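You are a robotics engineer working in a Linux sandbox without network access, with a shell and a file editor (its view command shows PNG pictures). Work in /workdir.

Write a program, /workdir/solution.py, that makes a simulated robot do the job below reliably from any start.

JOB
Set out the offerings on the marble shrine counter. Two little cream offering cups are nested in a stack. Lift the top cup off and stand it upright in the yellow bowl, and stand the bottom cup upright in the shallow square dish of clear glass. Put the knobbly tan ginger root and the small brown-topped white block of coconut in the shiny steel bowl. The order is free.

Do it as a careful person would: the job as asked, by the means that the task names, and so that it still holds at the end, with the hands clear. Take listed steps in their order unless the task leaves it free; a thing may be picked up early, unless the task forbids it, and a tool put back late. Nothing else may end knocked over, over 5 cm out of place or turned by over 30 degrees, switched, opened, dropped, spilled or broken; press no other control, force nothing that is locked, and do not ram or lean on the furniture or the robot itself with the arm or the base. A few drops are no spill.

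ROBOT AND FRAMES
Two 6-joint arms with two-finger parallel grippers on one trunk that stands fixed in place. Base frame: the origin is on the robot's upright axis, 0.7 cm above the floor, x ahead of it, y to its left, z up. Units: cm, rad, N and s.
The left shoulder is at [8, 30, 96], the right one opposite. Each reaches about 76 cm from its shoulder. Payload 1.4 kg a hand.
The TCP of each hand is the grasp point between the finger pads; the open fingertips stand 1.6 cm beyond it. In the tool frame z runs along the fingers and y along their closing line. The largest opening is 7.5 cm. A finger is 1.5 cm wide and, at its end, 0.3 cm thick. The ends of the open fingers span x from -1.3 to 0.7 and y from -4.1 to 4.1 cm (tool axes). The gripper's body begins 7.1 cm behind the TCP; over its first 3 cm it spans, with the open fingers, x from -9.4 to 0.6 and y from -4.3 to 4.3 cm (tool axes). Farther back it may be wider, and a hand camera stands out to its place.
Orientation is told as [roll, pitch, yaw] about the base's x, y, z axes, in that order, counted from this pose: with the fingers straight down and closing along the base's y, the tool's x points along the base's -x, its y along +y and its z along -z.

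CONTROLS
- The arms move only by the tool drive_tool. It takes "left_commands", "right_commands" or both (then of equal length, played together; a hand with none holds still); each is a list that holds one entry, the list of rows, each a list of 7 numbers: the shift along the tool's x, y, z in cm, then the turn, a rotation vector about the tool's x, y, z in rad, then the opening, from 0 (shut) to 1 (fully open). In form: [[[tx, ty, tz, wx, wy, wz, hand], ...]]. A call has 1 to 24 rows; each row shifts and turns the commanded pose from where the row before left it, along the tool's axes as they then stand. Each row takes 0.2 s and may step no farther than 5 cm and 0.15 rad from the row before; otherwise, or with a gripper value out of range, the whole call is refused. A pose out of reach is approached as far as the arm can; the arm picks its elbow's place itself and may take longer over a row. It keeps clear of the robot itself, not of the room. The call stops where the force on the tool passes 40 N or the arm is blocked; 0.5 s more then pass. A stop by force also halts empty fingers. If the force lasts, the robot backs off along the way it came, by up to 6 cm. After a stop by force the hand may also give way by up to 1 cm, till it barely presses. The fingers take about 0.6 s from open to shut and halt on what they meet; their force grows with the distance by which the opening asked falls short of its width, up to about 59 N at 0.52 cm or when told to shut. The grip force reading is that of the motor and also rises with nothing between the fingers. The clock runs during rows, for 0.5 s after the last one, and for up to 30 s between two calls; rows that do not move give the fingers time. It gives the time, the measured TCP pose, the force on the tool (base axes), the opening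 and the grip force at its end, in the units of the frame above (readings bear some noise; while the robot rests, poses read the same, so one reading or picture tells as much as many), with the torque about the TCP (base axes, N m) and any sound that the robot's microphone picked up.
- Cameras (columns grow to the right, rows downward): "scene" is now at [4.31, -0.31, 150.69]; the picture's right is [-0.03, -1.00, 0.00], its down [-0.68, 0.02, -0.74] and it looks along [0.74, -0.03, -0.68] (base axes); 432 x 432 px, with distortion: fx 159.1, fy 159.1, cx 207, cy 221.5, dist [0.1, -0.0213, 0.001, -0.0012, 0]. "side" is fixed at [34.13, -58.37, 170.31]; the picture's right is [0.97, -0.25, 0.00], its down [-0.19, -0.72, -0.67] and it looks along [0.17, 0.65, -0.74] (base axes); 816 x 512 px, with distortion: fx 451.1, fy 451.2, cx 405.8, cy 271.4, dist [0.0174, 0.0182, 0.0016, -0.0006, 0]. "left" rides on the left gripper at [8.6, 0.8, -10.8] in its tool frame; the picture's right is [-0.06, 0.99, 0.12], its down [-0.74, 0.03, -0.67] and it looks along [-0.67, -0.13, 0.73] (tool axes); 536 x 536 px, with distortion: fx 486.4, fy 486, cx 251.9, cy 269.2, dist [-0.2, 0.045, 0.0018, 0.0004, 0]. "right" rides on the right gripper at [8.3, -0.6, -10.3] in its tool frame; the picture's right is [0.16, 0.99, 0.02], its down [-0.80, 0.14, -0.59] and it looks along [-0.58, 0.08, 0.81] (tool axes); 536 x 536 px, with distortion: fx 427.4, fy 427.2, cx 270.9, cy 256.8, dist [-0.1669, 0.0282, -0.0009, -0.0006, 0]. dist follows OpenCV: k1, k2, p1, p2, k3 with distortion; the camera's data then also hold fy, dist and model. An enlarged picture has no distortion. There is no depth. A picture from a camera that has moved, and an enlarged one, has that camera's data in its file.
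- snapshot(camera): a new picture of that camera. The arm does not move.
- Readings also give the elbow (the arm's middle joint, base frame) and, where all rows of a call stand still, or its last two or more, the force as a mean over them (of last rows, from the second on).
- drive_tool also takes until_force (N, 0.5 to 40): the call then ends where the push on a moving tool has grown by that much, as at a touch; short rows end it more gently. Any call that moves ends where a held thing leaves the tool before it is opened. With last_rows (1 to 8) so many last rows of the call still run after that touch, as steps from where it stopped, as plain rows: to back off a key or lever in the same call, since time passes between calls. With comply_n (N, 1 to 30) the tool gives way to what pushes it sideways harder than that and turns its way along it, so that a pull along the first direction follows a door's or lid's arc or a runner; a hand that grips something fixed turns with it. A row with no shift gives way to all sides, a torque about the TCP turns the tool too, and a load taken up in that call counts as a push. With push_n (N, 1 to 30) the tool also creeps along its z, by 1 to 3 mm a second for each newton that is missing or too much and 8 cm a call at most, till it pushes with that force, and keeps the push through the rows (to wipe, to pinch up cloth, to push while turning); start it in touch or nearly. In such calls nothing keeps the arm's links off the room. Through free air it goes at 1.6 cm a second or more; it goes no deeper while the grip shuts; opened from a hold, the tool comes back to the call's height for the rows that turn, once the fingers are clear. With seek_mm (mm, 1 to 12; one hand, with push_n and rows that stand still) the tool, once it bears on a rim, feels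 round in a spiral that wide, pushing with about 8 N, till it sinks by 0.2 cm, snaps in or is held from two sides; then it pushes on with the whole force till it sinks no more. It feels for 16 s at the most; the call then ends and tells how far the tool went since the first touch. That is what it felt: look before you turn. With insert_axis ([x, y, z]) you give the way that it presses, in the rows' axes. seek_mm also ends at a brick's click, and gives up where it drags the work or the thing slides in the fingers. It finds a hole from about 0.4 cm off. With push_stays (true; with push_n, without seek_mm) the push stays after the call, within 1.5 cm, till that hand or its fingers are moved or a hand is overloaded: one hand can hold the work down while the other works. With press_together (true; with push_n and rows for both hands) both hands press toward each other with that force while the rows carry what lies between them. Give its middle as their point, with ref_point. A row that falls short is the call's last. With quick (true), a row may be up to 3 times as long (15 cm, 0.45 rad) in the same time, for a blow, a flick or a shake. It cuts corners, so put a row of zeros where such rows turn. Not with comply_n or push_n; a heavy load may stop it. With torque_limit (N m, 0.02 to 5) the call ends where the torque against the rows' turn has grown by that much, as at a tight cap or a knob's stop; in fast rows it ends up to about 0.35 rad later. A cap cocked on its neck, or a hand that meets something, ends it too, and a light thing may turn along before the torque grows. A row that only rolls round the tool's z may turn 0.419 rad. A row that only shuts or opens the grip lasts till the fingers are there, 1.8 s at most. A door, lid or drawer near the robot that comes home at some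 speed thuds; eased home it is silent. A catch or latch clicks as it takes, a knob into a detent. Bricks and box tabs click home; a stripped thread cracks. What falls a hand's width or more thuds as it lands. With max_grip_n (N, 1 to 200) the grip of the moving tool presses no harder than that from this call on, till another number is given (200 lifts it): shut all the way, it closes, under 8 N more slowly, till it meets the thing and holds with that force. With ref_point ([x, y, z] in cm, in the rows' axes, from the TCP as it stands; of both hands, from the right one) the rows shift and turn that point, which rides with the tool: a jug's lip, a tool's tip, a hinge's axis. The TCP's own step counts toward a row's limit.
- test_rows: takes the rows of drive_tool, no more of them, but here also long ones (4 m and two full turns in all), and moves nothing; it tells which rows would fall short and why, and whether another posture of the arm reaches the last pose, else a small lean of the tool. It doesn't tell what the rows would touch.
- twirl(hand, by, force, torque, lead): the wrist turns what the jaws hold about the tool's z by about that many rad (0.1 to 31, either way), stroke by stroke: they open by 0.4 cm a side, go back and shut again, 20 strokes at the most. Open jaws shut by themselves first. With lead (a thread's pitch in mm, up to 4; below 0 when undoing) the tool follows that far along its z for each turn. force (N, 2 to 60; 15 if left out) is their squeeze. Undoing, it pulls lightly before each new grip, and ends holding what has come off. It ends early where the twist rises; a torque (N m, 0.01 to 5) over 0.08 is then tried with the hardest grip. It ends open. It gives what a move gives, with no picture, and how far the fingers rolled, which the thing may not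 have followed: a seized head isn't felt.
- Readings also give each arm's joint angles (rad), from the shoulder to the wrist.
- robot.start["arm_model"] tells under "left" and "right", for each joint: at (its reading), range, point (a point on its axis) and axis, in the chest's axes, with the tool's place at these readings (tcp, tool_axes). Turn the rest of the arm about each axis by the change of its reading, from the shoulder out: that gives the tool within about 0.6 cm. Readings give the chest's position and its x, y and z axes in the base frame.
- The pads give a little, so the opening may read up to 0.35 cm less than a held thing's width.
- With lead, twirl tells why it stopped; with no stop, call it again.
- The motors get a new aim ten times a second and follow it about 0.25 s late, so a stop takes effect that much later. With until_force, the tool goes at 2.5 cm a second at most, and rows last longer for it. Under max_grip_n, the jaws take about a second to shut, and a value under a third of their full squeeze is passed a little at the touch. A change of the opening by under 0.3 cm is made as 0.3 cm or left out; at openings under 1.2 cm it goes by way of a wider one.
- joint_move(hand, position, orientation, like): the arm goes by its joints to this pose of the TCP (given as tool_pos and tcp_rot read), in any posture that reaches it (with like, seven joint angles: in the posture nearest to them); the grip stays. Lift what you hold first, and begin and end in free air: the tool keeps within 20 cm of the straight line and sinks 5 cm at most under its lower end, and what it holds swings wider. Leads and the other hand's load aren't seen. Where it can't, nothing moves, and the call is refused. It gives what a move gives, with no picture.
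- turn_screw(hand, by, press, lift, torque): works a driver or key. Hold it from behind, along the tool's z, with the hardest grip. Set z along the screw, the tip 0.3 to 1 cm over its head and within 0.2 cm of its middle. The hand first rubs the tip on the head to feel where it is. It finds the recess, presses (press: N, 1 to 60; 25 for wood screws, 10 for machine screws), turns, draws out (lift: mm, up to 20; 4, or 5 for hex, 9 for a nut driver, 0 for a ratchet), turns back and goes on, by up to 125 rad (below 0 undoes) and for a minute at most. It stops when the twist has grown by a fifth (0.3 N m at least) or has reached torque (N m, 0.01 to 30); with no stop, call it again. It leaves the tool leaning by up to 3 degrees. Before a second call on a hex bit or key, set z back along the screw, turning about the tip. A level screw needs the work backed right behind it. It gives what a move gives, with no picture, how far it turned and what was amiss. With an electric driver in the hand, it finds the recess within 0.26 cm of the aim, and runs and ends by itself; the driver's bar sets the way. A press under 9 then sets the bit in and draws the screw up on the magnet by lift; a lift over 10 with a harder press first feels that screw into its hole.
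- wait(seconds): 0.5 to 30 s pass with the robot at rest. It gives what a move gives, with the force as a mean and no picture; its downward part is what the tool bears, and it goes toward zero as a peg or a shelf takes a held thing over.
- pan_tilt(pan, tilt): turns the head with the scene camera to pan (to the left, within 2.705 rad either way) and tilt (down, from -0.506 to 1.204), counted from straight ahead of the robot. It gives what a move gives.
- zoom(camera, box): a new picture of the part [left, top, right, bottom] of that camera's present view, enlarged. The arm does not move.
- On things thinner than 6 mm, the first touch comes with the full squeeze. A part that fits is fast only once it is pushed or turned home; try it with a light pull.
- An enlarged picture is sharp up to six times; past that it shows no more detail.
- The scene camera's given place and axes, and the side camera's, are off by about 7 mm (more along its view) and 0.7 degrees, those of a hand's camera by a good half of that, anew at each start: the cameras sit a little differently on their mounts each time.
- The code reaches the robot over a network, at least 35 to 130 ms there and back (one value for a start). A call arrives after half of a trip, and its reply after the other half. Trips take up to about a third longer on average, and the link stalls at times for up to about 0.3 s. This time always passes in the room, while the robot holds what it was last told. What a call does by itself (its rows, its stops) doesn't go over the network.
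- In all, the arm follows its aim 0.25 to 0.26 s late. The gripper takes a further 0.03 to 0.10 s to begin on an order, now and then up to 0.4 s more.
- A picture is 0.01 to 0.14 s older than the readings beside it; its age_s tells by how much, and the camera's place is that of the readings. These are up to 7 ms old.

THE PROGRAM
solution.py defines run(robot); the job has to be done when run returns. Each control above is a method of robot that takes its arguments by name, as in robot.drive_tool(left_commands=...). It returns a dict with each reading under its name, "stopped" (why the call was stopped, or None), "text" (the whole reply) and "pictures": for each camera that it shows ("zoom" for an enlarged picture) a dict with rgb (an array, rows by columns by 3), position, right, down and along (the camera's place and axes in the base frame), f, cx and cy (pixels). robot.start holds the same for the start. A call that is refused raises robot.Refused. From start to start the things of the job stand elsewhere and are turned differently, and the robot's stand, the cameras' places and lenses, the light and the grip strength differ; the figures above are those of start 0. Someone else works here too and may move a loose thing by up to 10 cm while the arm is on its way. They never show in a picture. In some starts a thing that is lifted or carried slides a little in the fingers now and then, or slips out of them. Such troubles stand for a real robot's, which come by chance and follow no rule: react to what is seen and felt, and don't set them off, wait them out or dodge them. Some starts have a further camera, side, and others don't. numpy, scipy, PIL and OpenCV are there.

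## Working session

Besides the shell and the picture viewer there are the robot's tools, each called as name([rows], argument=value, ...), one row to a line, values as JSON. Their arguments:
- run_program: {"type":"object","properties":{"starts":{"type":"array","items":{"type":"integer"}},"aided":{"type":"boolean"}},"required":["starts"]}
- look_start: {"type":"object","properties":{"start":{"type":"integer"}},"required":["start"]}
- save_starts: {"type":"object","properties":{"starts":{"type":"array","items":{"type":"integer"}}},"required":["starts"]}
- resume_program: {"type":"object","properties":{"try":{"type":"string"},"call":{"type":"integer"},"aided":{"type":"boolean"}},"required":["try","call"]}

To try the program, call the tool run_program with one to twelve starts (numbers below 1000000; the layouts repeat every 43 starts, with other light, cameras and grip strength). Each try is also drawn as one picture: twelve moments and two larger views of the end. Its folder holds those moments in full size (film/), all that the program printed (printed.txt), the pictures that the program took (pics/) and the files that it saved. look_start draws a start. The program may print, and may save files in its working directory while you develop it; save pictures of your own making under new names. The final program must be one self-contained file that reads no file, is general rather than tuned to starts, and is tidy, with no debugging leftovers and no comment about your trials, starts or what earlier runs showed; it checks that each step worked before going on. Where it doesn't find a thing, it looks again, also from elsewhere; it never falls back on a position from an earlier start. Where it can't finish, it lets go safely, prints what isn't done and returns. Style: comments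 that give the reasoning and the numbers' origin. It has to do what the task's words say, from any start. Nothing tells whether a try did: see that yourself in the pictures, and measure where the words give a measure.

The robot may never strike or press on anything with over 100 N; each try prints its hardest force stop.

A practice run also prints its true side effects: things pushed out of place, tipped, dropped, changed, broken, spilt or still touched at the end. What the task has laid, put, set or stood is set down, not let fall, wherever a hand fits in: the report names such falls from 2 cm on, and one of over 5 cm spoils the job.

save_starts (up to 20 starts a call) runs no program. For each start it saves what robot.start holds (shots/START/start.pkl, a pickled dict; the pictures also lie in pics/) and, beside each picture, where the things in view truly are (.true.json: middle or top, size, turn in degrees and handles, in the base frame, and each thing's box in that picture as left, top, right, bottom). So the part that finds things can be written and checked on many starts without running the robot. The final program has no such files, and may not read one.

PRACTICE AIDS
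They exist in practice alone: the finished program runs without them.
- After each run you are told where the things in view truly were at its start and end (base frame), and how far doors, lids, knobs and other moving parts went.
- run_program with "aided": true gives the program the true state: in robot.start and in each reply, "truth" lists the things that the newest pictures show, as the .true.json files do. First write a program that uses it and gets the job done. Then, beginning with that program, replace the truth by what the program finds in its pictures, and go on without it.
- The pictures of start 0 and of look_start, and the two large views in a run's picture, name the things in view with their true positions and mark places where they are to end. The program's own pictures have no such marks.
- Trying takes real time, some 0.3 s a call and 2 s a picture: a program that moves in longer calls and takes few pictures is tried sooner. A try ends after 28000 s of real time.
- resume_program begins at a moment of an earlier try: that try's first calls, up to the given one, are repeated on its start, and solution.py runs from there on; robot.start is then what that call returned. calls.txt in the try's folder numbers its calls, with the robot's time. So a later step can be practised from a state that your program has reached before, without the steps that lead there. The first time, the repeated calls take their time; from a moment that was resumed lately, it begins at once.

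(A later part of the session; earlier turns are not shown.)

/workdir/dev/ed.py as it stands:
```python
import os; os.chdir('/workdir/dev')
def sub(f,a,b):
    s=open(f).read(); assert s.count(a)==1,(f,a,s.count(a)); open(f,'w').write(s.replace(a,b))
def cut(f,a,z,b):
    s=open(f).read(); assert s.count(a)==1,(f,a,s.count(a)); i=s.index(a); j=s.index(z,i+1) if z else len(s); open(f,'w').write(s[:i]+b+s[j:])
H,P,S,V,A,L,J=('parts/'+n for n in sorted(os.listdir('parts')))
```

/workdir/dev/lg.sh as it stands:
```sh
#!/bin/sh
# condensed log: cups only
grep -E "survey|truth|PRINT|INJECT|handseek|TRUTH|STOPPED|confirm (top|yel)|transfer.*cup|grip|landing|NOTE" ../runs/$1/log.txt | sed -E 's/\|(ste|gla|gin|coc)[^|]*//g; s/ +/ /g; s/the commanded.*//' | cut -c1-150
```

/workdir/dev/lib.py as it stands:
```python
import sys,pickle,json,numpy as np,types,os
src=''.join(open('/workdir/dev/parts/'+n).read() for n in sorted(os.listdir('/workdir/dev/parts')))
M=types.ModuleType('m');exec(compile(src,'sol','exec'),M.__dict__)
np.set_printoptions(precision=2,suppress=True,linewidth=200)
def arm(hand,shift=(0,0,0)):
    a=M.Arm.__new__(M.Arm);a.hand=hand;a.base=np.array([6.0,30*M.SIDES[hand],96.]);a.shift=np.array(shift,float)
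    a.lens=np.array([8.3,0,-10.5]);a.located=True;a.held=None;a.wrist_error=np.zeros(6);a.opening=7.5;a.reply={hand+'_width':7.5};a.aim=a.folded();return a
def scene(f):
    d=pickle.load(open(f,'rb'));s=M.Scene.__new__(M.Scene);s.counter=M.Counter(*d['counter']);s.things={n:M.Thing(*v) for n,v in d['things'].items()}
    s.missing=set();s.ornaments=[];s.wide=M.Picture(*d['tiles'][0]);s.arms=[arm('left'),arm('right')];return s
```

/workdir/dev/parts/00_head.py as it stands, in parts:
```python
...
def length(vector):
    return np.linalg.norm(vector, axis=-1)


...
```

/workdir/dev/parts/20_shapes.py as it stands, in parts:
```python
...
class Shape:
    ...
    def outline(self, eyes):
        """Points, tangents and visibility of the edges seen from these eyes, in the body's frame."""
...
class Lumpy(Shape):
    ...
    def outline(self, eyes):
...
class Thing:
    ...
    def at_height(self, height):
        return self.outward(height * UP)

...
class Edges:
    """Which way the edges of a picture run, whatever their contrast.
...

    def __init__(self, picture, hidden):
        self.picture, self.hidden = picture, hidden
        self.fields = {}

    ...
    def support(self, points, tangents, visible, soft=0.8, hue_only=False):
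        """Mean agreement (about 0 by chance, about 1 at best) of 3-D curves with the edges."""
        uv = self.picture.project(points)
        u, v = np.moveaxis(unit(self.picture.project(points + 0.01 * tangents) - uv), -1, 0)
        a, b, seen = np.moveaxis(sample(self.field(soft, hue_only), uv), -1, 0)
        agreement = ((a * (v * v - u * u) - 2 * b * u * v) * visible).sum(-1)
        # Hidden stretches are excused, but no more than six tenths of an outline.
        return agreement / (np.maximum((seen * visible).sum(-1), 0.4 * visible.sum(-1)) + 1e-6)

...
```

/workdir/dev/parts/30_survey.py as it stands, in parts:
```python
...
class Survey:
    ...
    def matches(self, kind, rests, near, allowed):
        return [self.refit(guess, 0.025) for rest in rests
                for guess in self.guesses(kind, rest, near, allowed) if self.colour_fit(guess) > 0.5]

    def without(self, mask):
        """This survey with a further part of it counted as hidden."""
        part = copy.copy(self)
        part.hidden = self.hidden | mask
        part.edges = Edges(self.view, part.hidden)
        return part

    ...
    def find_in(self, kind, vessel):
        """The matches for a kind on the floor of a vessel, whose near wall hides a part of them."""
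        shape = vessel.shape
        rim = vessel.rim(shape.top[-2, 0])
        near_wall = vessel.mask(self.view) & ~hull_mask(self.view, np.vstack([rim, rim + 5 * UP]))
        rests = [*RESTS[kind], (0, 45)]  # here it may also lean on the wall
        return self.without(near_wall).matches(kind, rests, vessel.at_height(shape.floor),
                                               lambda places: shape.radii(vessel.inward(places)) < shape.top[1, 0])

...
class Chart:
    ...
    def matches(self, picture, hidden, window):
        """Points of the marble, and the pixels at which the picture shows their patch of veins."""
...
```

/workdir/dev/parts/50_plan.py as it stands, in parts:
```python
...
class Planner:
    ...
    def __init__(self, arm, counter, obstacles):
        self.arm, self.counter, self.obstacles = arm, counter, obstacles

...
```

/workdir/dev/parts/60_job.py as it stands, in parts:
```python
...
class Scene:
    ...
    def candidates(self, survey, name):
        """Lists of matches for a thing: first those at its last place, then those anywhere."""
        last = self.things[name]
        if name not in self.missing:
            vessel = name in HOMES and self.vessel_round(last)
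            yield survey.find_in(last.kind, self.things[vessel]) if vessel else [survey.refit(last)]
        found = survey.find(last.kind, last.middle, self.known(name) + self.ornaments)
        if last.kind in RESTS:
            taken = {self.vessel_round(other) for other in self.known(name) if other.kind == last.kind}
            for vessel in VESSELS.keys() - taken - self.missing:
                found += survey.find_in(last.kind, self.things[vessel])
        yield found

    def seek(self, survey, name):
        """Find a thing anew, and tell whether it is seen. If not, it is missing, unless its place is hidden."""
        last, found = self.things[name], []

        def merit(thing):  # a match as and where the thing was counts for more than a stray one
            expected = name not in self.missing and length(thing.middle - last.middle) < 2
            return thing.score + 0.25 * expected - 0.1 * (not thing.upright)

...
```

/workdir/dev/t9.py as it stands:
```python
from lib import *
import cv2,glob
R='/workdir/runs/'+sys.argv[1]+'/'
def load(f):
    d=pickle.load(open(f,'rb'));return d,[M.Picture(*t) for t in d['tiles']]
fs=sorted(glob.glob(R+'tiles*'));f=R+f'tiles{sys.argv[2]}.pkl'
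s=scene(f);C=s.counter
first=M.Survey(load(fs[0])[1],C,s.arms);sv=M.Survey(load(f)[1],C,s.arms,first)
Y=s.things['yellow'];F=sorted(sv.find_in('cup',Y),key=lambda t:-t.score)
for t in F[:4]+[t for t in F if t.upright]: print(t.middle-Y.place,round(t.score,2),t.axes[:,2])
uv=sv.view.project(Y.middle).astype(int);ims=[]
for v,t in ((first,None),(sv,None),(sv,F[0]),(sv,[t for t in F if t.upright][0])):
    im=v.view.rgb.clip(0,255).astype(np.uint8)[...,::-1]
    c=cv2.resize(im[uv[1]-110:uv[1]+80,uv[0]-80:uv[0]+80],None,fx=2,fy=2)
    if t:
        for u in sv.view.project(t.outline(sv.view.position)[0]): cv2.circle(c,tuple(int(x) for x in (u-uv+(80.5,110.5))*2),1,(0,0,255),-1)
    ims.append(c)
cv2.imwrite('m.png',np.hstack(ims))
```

View /workdir/dev/m.png

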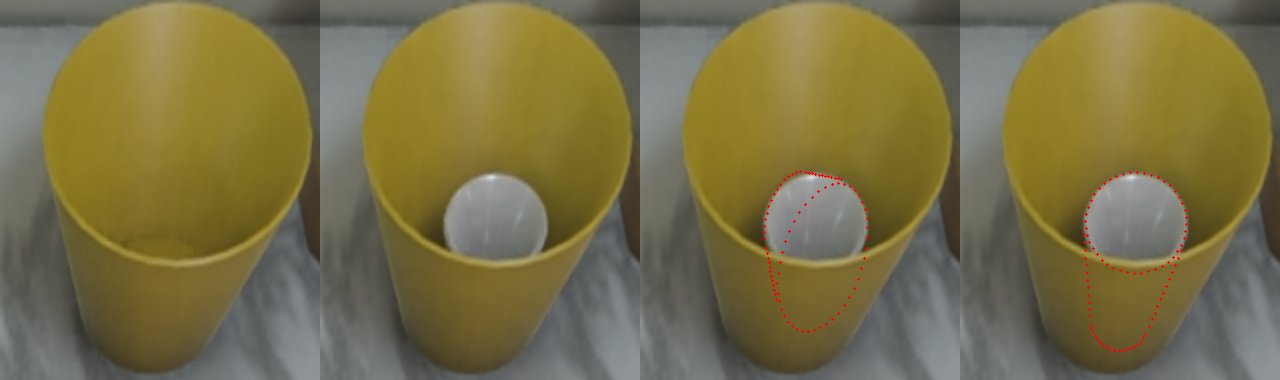

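```bash
cd /workdir/dev; cat > e.py <<'EOF'
from ed import *
sub(S,'''    def __init__(self, picture, hidden):
        self.picture, self.hidden = picture, hidden
''','''    def __init__(self, picture, hidden, least=0.4):
        self.picture, self.hidden = picture, hidden
        self.least = least  # hidden stretches are excused, but this share of an outline always counts
''')
sub(S,'''        # Hidden stretches are excused, but no more than six tenths of an outline.
        return agreement / (np.maximum((seen * visible).sum(-1), 0.4 * visible.sum(-1)) + 1e-6)''','''        return agreement / (np.maximum((seen * visible).sum(-1), self.least * visible.sum(-1)) + 1e-6)''')
sub(V,'def without(self, mask):','def without(self, mask, least=0.4):')
sub(V,'Edges(self.view, part.hidden)','Edges(self.view, part.hidden, least)')
sub(V,'''        return self.without(near_wall).matches(kind, rests, vessel.at_height(shape.floor),
                                               lambda places''','''        # Against yellow, colour rules out chance matches, so a piece of a cup's rim is proof enough.
        part = self.without(near_wall, 0.15 if vessel.kind == "yellow" else 0.4)
        return part.matches(kind, rests, vessel.at_height(shape.floor),
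                            lambda places''')
sub(J,'''            expected = name not in self.missing and length(thing.middle - last.middle) < 2
            return thing.score + 0.25 * expected - 0.1 * (not thing.upright)''','''            expected = thing.upright == last.upright and length(thing.middle - last.middle) < 2
            return thing.score + 0.25 * (expected and name not in self.missing) - 0.1 * (not thing.upright)''')
sub(J,'''                found += survey.find_in(last.kind, self.things[vessel])
        yield found
''','''                found += survey.find_in(last.kind, self.things[vessel])
        # If both cups are lost, a match goes to the one that was last seen nearer to it.
        rivals = [self.things[other] for other in self.missing - {name} if self.things[other].kind == last.kind]
        yield [thing for thing in found
               if all(length(thing.middle - last.middle) < length(thing.middle - rival.middle) for rival in rivals)]
''')
EOF
python3 e.py; python3 t9.py 042_start106 057; python3 t9.py 037_start66 060; sh lg.sh 042_start102 | grep -v "grip [45]" | awk '$1<50 || $1>108' | cut -c1-130 | head -120
```

```text
[-1.8  -0.51  2.57] 1.28 [0. 0. 1.]
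[-1.91 -0.52  2.54] 1.22 [ 0.96 -0.05  0.26]
[-1.91 -0.51  2.54] 1.22 [ 0.96 -0.05  0.26]
[-0.04 -0.32  2.52] 1.06 [-0.86 -0.45  0.26]
[-1.8  -0.51  2.57] 1.28 [0. 0. 1.]
[-0.66  0.78  2.53] 1.17 [ 0.13 -0.96  0.26]
[0.37 0.94 2.52] 1.04 [-0.94  0.22  0.26]
[0.27 0.89 2.53] 0.98 [ 0.12 -0.96  0.26]
[-0.22  0.97  2.95] 0.96 [0.54 0.46 0.71]
[-1.95  1.41  2.49] 0.59 [0. 0. 1.]
[-0.7  -1.14  2.56] 0.34 [0. 0. 1.]
[-0.5  -0.01  2.48] 0.31 [0. 0. 1.]
 8 10.5 survey z 93.2 52-89 |yel 59.9,-21.7 1.57 |top 60.1,-8.9 1.39 9.2s
 8 10.5 truth |cup0 59.3,-8.9 y177 t0 |yell 59.3,-21.7 y-94 t0 |cup1 59.3,-8.9 y177 t0 
 10 26.4 confirm top cup 0.64 [-0.02 -0. -0.04]
 13 29.3 confirm top cup 0.67 [-0.01 -0. -0.02]
 18 33.8 confirm top cup 0.69 [ 0.04 0.01 -0.05]
 19 36.2 grip 0.00 -> 4.65 26.30
 33 55.0 landing 0.05 yaw 9 tilt 40 fall 0.00 total 0.00 0.0s
 34 58.3 STOPPED stopped in row 5 (right hand): the held thing left the tool; 
 34 58.3 TRUTH moved yellow [59.3, -21.7, 97.1] [59.5, -22.9, 97.1]
 34 58.3 PRINT Moving the top cup: the load slipped out of the right hand.
 41 64.5 survey |yel 60.1,-22.9 1.33 |top 58.2,-9.5 1.29 L75/-120 |bot 57.6,-14.4 1.58 L75/-138 16.8s
 41 64.5 truth |cup0 55.7,-15.5 y168 t76 |yell 59.5,-22.9 y-91 t0 |cup1 56.7,-10.9 y-171 t76 
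 41 64.5 transfer left cup reach 66 none 0.0s
 41 64.5 transfer right cup reach 52 none 0.1s
 41 64.5 PRINT Moving the bottom cup: there is no way to take the bottom cup.
109 200.9 confirm top cup 0.55 [-0.01 0.1 0.03]
110 200.9 transfer left cup reach 63 58.45 grasp 32.37 yaw -41 tilt 60 3.50 0.1s
112 203.9 confirm top cup 0.40 [ 0.15 -0.49 -0.04]
117 208.1 confirm top cup 0.44 [-0.12 -0.36 -0.02]
120 210.1 confirm top cup 0.49 [-0.07 -0.09 0. ]
121 212.5 grip 0.00 -> 3.28 29.20
123 214.1 landing 26.17 yaw 6 tilt 62 fall 0.00 total 0.00 0.0s
125 218.2 landing 26.16 yaw 6 tilt 62 fall 0.00 total 0.00 0.0s
135 226.9 grip 3.08 -> 3.28 17.90
136 228.4 grip 3.40 -> 3.38 0.30
137 229.4 grip 3.73 -> 3.69 0.10
145 237.0 survey |yel 60.1,-22.9 1.43 |top 59.9,27.3 1.56 L75/-89 |bot 57.4,-14.9 1.57 L75/-128 16.8s
145 237.0 truth |cup0 55.7,-16.2 y179 t76 |yell 59.5,-22.9 y-91 t0 |cup1 59.2,25.7 y-125 t74 
145 237.0 transfer left cup reach 66 56.72 grasp 30.16 yaw -37 tilt 62 3.50 0.1s
145 237.0 transfer right cup reach 52 57.07 grasp 30.18 yaw -40 tilt 40 3.50 0.3s
148 259.6 transfer left cup reach 66 56.71 grasp 30.18 yaw -41 tilt 60 3.50 0.1s
156 269.7 grip 0.00 -> 3.17 28.70
157 271.5 TRUTH moved yellow [59.5, -22.9, 97.1] [59.8, -23.1, 97.1]
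158 271.5 landing 26.56 yaw 5 tilt 57 fall 0.00 total 0.03 0.0s
160 275.3 landing 26.56 yaw 5 tilt 57 fall 0.00 total 0.03 0.0s
169 283.1 grip 2.97 -> 3.17 17.80
170 284.7 grip 3.29 -> 3.28 1.40
171 285.7 grip 3.62 -> 3.59 0.10
179 293.1 survey |yel 60.4,-23.1 1.54 |top 59.9,27.3 1.55 L75/-89 |bot 59.7,19.9 1.47 L75/-91 18.8s
179 293.1 truth |cup0 58.9,18.3 y-126 t74 |yell 59.8,-23.1 y-92 t0 |cup1 59.2,25.7 y-125 t74 
179 293.1 transfer left cup reach 52 2.64 grasp 1.13 yaw 16 tilt 23 4.70 0.2s
179 293.1 transfer right cup reach 77 none 0.0s
181 318.2 confirm top cup 0.61 [-0.01 0.02 0.04]
182 318.2 transfer left cup reach 52 2.60 grasp 1.10 yaw 17 tilt 23 4.70 0.2s
184 321.6 confirm top cup 0.85 [-0.05 0.06 0.1 ]
190 326.6 confirm top cup 0.73 [ 0.03 -0.02 0.07]
191 328.8 grip 0.00 -> 4.47 25.50
193 330.5 landing 1.54 yaw 1 tilt 70 fall 0.00 total -0.01 0.0s
195 336.4 landing 1.54 yaw 1 tilt 70 fall 0.00 total -0.01 0.0s
215 355.6 survey |yel 60.3,-23.1 1.55 |top 60.8,35.6 1.46 |bot 59.7,19.9 1.45 L75/-91 18.1s
215 355.6 truth |cup0 58.9,18.3 y-126 t74 |yell 59.8,-23.1 y-92 t0 |cup1 60.0,35.7 y-34 t0 
215 355.6 transfer left cup reach 53 3.64 grasp 2.10 yaw 2 tilt 23 4.70 0.3s
215 355.6 transfer right cup reach 71 61.58 grasp 34.54 yaw 19 tilt 70 3.50 0.1s
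218 379.9 transfer left cup reach 53 3.06 grasp 1.52 yaw 2 tilt 23 4.70 0.2s
224 388.1 grip 0.00 -> 4.47 28.60
226 389.7 landing 1.72 yaw 2 tilt 75 fall 0.00 total 0.01 0.0s
228 395.4 landing 1.72 yaw 2 tilt 75 fall 0.00 total 0.01 0.0s
249 416.2 survey |yel 60.4,-23.1 1.55 |top 60.8,35.6 1.37 |bot 60.0,27.9 1.40 19.6s
249 416.2 truth |cup0 59.2,28.0 y-34 t0 |yell 59.8,-23.1 y-92 t0 |cup1 60.0,35.7 y-34 t0 
249 416.2 transfer left cup reach 53 20.05 grasp 1.12 yaw 6 tilt 70 4.70 0.5s
249 416.2 transfer right cup reach 84 none 0.0s
251 442.1 confirm top cup 0.53 [ 0.01 -0.03 -0.02]
252 442.1 transfer left cup reach 53 20.03 grasp 1.12 yaw 6 tilt 70 4.70 0.4s
254 446.1 confirm top cup 0.62 [-0.06 -0.07 -0.02]
258 449.5 confirm top cup -1.00 [-0.06 -0.07 -0.02]
259 451.5 grip 0.00 -> 4.55 28.10
261 453.3 PRINT Moving the top cup: the left hand can't set its load down there.
261 453.3 landing 0.92 yaw -17 tilt 70 fall 0.00 total -0.00 0.0s
263 456.4 landing 0.92 yaw -17 tilt 70 fall 0.00 total -0.00 0.0s
284 476.8 survey |yel 60.4,-23.1 1.55 |top 59.4,17.9 1.41 |bot 60.0,27.9 1.38 17.9s
284 476.8 truth |cup0 59.2,28.0 y-34 t0 |yell 59.8,-23.1 y-92 t0 |cup1 58.6,17.9 y-58 t0 
284 476.8 transfer left cup reach 52 none 0.4s
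284 476.8 transfer right cup reach 77 none 0.0s
284 476.8 transfer left cup reach 52 6.42 grasp 0.00 yaw -2 tilt 44 4.70 0.6s
287 501.0 transfer left cup reach 52 6.42 grasp 0.00 yaw -2 tilt 42 4.70 0.6s
293 509.2 grip 0.00 -> 4.52 28.40
294 512.1 STOPPED stopped in row 5 (left hand): the held thing left the tool; 
294 512.1 PRINT Moving the bottom cup: the load slipped out of the left hand.
301 518.6 survey |yel 60.4,-23.1 1.55 |top 59.4,17.9 1.41 |bot 59.9,29.8 1.38 L75/87 19.4s
301 518.6 truth |cup0 59.3,31.6 y-15 t76 |yell 59.8,-23.1 y-92 t0 |cup1 58.6,17.9 y-58 t0 
301 518.6 transfer left cup reach 53 19.95 grasp 1.12 yaw -13 tilt 70 4.70 0.5s
301 518.6 transfer right cup reach 70 6.04 grasp 1.63 yaw 38 tilt 66 4.70 0.6s
303 544.9 confirm top cup 0.52 [-0.02 -0.03 -0.02]
304 544.9 transfer right cup reach 70 5.89 grasp 1.48 yaw 38 tilt 66 4.70 0.6s
306 548.7 confirm top cup 0.62 [ 0.05 0. -0.01]
309 551.4 confirm top cup 0.73 [-0.05 0.26 0.11]
310 553.4 grip 0.00 -> 4.63 26.50
312 555.1 landing 5.46 yaw -8 tilt 60 fall 0.60 total 0.73 0.0s
314 559.8 confirm yellow 0.80 [-0.08 -0.07 -0.04]
316 562.1 confirm yellow 0.79 [0.27 0.31 0.05]
316 562.1 landing 5.44 yaw -7 tilt 57 fall 0.40 total 0.59 0.0s
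334 580.7 survey |yel 60.4,-23.1 1.52 |top 59.9,-22.8 1.51H |bot 59.9,29.8 1.38 L75/87 13.5s
334 580.7 truth |cup0 59.3,31.6 y-15 t76 |yell 59.8,-23.1 y-92 t0 |cup1 59.8,-23.0 y-108 t0 
334 580.7 transfer left cup reach 52 2.52 grasp 0.97 yaw -6 tilt 19 4.70 0.2s
334 580.7 transfer right cup reach 79 none 0.0s
338 604.5 transfer left cup reach 52 2.55 grasp 0.99 yaw -8 tilt 23 4.70 0.2s
349 616.6 grip 0.00 -> 4.55 25.80
350 619.4 STOPPED stopped in row 5 (left hand): the held thing left the tool; 
350 619.4 PRINT Moving the bottom cup: the load slipped out of the left hand.
358 629.7 survey |yel 60.4,-23.1 1.53 |top 59.9,-22.8 1.51H |bot 61.3,30.5 1.39 19.8s
358 629.7 truth |cup0 60.5,30.6 y-32 t0 |yell 59.8,-23.1 y-92 t0 |cup1 59.8,-23.0 y-108 t0 
358 629.7 transfer left cup reach 53 none 0.3s
358 629.7 transfer right cup reach 80 none 0.0s
358 629.7 transfer left cup reach 53 6.41 grasp 0.00 yaw 1 tilt 42 4.70 0.5s
361 656.3 transfer left cup reach 53 6.42 grasp 0.00 yaw 1 tilt 44 4.70 0.6s
370 667.0 grip 0.00 -> 4.52 28.10
371 670.3 STOPPED stopped in row 6 (left hand): the held thing left the tool; 
371 670.3 PRINT Moving the bottom cup: the load slipped out of the left hand.
378 676.8 survey |yel 60.4,-23.1 1.53 |top 59.9,-22.8 1.51H |bot 61.5,33.4 1.36 L75/82 21.3s
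378 676.8 truth |cup0 61.0,35.2 y-19 t75 |yell 59.8,-23.1 y-92 t0 |cup1 59.8,-23.0 y-108 t0 
378 676.8 PRINT Not done: the bottom cup isn't seen in the glass dish.
```

```bash
cd /workdir/dev; ls; ls parts; wc -l parts/*; sh lg.sh 042_start102 | head -120
```

```text
build.sh
chk.py
crop.py
debug.py
dr.py
e.py
e1.py
e2.py
e3.py
ed.py
ev0.pkl
ev1.pkl
g.py
held.sh
kin.py
lg.sh
lib.py
m.png
m2.png
mont.py
mov.py
o0.txt
o1.txt
old
out.txt
ov.py
parts
path.py
pt.py
reg.pkl
rg.py
t1.py
t2.py
t3.py
t4.py
t5.py
t6.py
t7.py
t8.py
t9.py
tab.py
util.py
v1.py
v10.py
v11.py
v12.py
v13.py
v14.py
v2.py
v3.py
v4.py
v5.py
v6.py
v7.py
v8.py
v9.py
w1.py
w10.py
w11.py
w12.py
w2.py
w3.py
w4.py
w5.py
w6.py
w7.py
w8.py
w9.py
x1.py
x2.py
x3.py
x5.py
x6.py
x7.py
x8.py
00_head.py
10_picture.py
20_shapes.py
30_survey.py
40_arm.py
50_plan.py
60_job.py
   88 parts/00_head.py
  113 parts/10_picture.py
  275 parts/20_shapes.py
  259 parts/30_survey.py
  297 parts/40_arm.py
  208 parts/50_plan.py
  410 parts/60_job.py
 1650 total
 8 10.5 survey z 93.2 52-89 |yel 59.9,-21.7 1.57 |top 60.1,-8.9 1.39 9.2s
 8 10.5 truth |cup0 59.3,-8.9 y177 t0 |yell 59.3,-21.7 y-94 t0 |cup1 59.3,-8.9 y177 t0 
 10 26.4 confirm top cup 0.64 [-0.02 -0. -0.04]
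 13 29.3 confirm top cup 0.67 [-0.01 -0. -0.02]
 18 33.8 confirm top cup 0.69 [ 0.04 0.01 -0.05]
 19 36.2 grip 0.00 -> 4.65 26.30
 33 55.0 landing 0.05 yaw 9 tilt 40 fall 0.00 total 0.00 0.0s
 34 58.3 STOPPED stopped in row 5 (right hand): the held thing left the tool; 
 34 58.3 TRUTH moved yellow [59.3, -21.7, 97.1] [59.5, -22.9, 97.1]
 34 58.3 PRINT Moving the top cup: the load slipped out of the right hand.
 41 64.5 survey |yel 60.1,-22.9 1.33 |top 58.2,-9.5 1.29 L75/-120 |bot 57.6,-14.4 1.58 L75/-138 16.8s
 41 64.5 truth |cup0 55.7,-15.5 y168 t76 |yell 59.5,-22.9 y-91 t0 |cup1 56.7,-10.9 y-171 t76 
 41 64.5 transfer left cup reach 66 none 0.0s
 41 64.5 transfer right cup reach 52 none 0.1s
 41 64.5 PRINT Moving the bottom cup: there is no way to take the bottom cup.
 52 106.3 grip 0.00 -> 2.68 29.00
 54 108.1 landing 7.52 yaw -15 tilt 66 fall 0.60 total 3.98 0.1s
 58 116.2 landing 7.61 yaw -15 tilt 66 fall 0.60 total 3.98 0.1s
 62 121.2 grip 2.48 -> 2.68 17.40
 63 122.8 grip 2.80 -> 2.78 0.10
 64 124.7 grip 3.13 -> 3.09 0.10
 65 125.9 grip 3.68 -> 3.69 0.00
 73 133.9 survey |yel 60.1,-22.9 1.46 |top 58.2,-9.5 1.30 L75/-119 |bot 57.6,-14.4 1.58 L75/-138 4.4s
 73 133.9 truth |cup0 55.7,-15.5 y168 t76 |yell 59.5,-22.9 y-91 t0 |cup1 56.7,-10.9 y-171 t76 
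 86 159.9 grip 0.00 -> 4.00 27.40
 88 161.6 landing 7.22 yaw -15 tilt 63 fall 0.60 total 3.05 0.0s
 92 169.1 landing 7.07 yaw -15 tilt 66 fall 0.20 total 3.72 0.1s
 93 170.7 TRUTH moved steel [75.4, 10.9, 96.8] [75.1, 10.7, 96.8]
 96 173.6 grip 3.78 -> 3.98 23.40
 97 175.2 grip 4.10 -> 4.08 0.10
 98 176.2 grip 4.43 -> 4.37 0.00
 99 177.3 grip 4.98 -> 4.99 0.10
107 185.4 survey |yel 60.1,-22.9 1.46 |top 58.2,-9.5 1.28 L75/-119 |bot 57.6,-14.4 1.58 L75/-138 10.2s
107 185.4 truth |cup0 55.7,-15.5 y168 t76 |yell 59.5,-22.9 y-91 t0 |cup1 56.7,-10.9 y-171 t76 
107 185.4 transfer left cup reach 63 58.50 grasp 32.42 yaw -41 tilt 60 3.50 0.1s
107 185.4 transfer right cup reach 54 59.49 grasp 32.92 yaw -43 tilt 60 3.50 0.2s
109 200.9 confirm top cup 0.55 [-0.01 0.1 0.03]
110 200.9 transfer left cup reach 63 58.45 grasp 32.37 yaw -41 tilt 60 3.50 0.1s
112 203.9 confirm top cup 0.40 [ 0.15 -0.49 -0.04]
117 208.1 confirm top cup 0.44 [-0.12 -0.36 -0.02]
120 210.1 confirm top cup 0.49 [-0.07 -0.09 0. ]
121 212.5 grip 0.00 -> 3.28 29.20
123 214.1 landing 26.17 yaw 6 tilt 62 fall 0.00 total 0.00 0.0s
125 218.2 landing 26.16 yaw 6 tilt 62 fall 0.00 total 0.00 0.0s
135 226.9 grip 3.08 -> 3.28 17.90
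136 228.4 grip 3.40 -> 3.38 0.30
137 229.4 grip 3.73 -> 3.69 0.10
138 230.5 grip 4.28 -> 4.29 0.10
145 237.0 survey |yel 60.1,-22.9 1.43 |top 59.9,27.3 1.56 L75/-89 |bot 57.4,-14.9 1.57 L75/-128 16.8s
145 237.0 truth |cup0 55.7,-16.2 y179 t76 |yell 59.5,-22.9 y-91 t0 |cup1 59.2,25.7 y-125 t74 
145 237.0 transfer left cup reach 66 56.72 grasp 30.16 yaw -37 tilt 62 3.50 0.1s
145 237.0 transfer right cup reach 52 57.07 grasp 30.18 yaw -40 tilt 40 3.50 0.3s
148 259.6 transfer left cup reach 66 56.71 grasp 30.18 yaw -41 tilt 60 3.50 0.1s
156 269.7 grip 0.00 -> 3.17 28.70
157 271.5 TRUTH moved yellow [59.5, -22.9, 97.1] [59.8, -23.1, 97.1]
158 271.5 landing 26.56 yaw 5 tilt 57 fall 0.00 total 0.03 0.0s
160 275.3 landing 26.56 yaw 5 tilt 57 fall 0.00 total 0.03 0.0s
169 283.1 grip 2.97 -> 3.17 17.80
170 284.7 grip 3.29 -> 3.28 1.40
171 285.7 grip 3.62 -> 3.59 0.10
172 286.8 grip 4.17 -> 4.19 0.10
179 293.1 survey |yel 60.4,-23.1 1.54 |top 59.9,27.3 1.55 L75/-89 |bot 59.7,19.9 1.47 L75/-91 18.8s
179 293.1 truth |cup0 58.9,18.3 y-126 t74 |yell 59.8,-23.1 y-92 t0 |cup1 59.2,25.7 y-125 t74 
179 293.1 transfer left cup reach 52 2.64 grasp 1.13 yaw 16 tilt 23 4.70 0.2s
179 293.1 transfer right cup reach 77 none 0.0s
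181 318.2 confirm top cup 0.61 [-0.01 0.02 0.04]
182 318.2 transfer left cup reach 52 2.60 grasp 1.10 yaw 17 tilt 23 4.70 0.2s
184 321.6 confirm top cup 0.85 [-0.05 0.06 0.1 ]
190 326.6 confirm top cup 0.73 [ 0.03 -0.02 0.07]
191 328.8 grip 0.00 -> 4.47 25.50
193 330.5 landing 1.54 yaw 1 tilt 70 fall 0.00 total -0.01 0.0s
195 336.4 landing 1.54 yaw 1 tilt 70 fall 0.00 total -0.01 0.0s
205 344.9 grip 4.27 -> 4.47 23.00
206 346.6 grip 4.59 -> 4.60 0.00
207 347.6 grip 4.92 -> 4.89 0.10
208 348.9 grip 5.47 -> 5.51 0.10
215 355.6 survey |yel 60.3,-23.1 1.55 |top 60.8,35.6 1.46 |bot 59.7,19.9 1.45 L75/-91 18.1s
215 355.6 truth |cup0 58.9,18.3 y-126 t74 |yell 59.8,-23.1 y-92 t0 |cup1 60.0,35.7 y-34 t0 
215 355.6 transfer left cup reach 53 3.64 grasp 2.10 yaw 2 tilt 23 4.70 0.3s
215 355.6 transfer right cup reach 71 61.58 grasp 34.54 yaw 19 tilt 70 3.50 0.1s
218 379.9 transfer left cup reach 53 3.06 grasp 1.52 yaw 2 tilt 23 4.70 0.2s
224 388.1 grip 0.00 -> 4.47 28.60
226 389.7 landing 1.72 yaw 2 tilt 75 fall 0.00 total 0.01 0.0s
228 395.4 landing 1.72 yaw 2 tilt 75 fall 0.00 total 0.01 0.0s
239 405.5 grip 4.27 -> 4.47 18.20
240 407.1 grip 4.59 -> 4.58 0.10
241 408.1 grip 4.92 -> 4.89 0.00
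242 409.3 grip 5.47 -> 5.49 0.00
249 416.2 survey |yel 60.4,-23.1 1.55 |top 60.8,35.6 1.37 |bot 60.0,27.9 1.40 19.6s
249 416.2 truth |cup0 59.2,28.0 y-34 t0 |yell 59.8,-23.1 y-92 t0 |cup1 60.0,35.7 y-34 t0 
249 416.2 transfer left cup reach 53 20.05 grasp 1.12 yaw 6 tilt 70 4.70 0.5s
249 416.2 transfer right cup reach 84 none 0.0s
251 442.1 confirm top cup 0.53 [ 0.01 -0.03 -0.02]
252 442.1 transfer left cup reach 53 20.03 grasp 1.12 yaw 6 tilt 70 4.70 0.4s
254 446.1 confirm top cup 0.62 [-0.06 -0.07 -0.02]
258 449.5 confirm top cup -1.00 [-0.06 -0.07 -0.02]
259 451.5 grip 0.00 -> 4.55 28.10
261 453.3 PRINT Moving the top cup: the left hand can't set its load down there.
261 453.3 landing 0.92 yaw -17 tilt 70 fall 0.00 total -0.00 0.0s
263 456.4 landing 0.92 yaw -17 tilt 70 fall 0.00 total -0.00 0.0s
273 465.0 grip 4.35 -> 4.55 23.90
274 466.6 grip 4.67 -> 4.71 0.30
275 467.6 grip 5.00 -> 5.02 0.10
276 468.9 grip 5.55 -> 5.51 0.00
284 476.8 survey |yel 60.4,-23.1 1.55 |top 59.4,17.9 1.41 |bot 60.0,27.9 1.38 17.9s
284 476.8 truth |cup0 59.2,28.0 y-34 t0 |yell 59.8,-23.1 y-92 t0 |cup1 58.6,17.9 y-58 t0 
284 476.8 transfer left cup reach 52 none 0.4s
284 476.8 transfer right cup reach 77 none 0.0s
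284 476.8 transfer left cup reach 52 6.42 grasp 0.00 yaw -2 tilt 44 4.70 0.6s
287 501.0 transfer left cup reach 52 6.42 grasp 0.00 yaw -2 tilt 42 4.70 0.6s
293 509.2 grip 0.00 -> 4.52 28.40
294 512.1 STOPPED stopped in row 5 (left hand): the held thing left the tool; 
294 512.1 PRINT Moving the bottom cup: the load slipped out of the left hand.
301 518.6 survey |yel 60.4,-23.1 1.55 |top 59.4,17.9 1.41 |bot 59.9,29.8 1.38 L75/87 19.4s
301 518.6 truth |cup0 59.3,31.6 y-15 t76 |yell 59.8,-23.1 y-92 t0 |cup1 58.6,17.9 y-58 t0 
301 518.6 transfer left cup reach 53 19.95 grasp 1.12 yaw -13 tilt 70 4.70 0.5s
301 518.6 transfer right cup reach 70 6.04 grasp 1.63 yaw 38 tilt 66 4.70 0.6s
303 544.9 confirm top cup 0.52 [-0.02 -0.03 -0.02]
304 544.9 transfer right cup reach 70 5.89 grasp 1.48 yaw 38 tilt 66 4.70 0.6s
306 548.7 confirm top cup 0.62 [ 0.05 0. -0.01]
```

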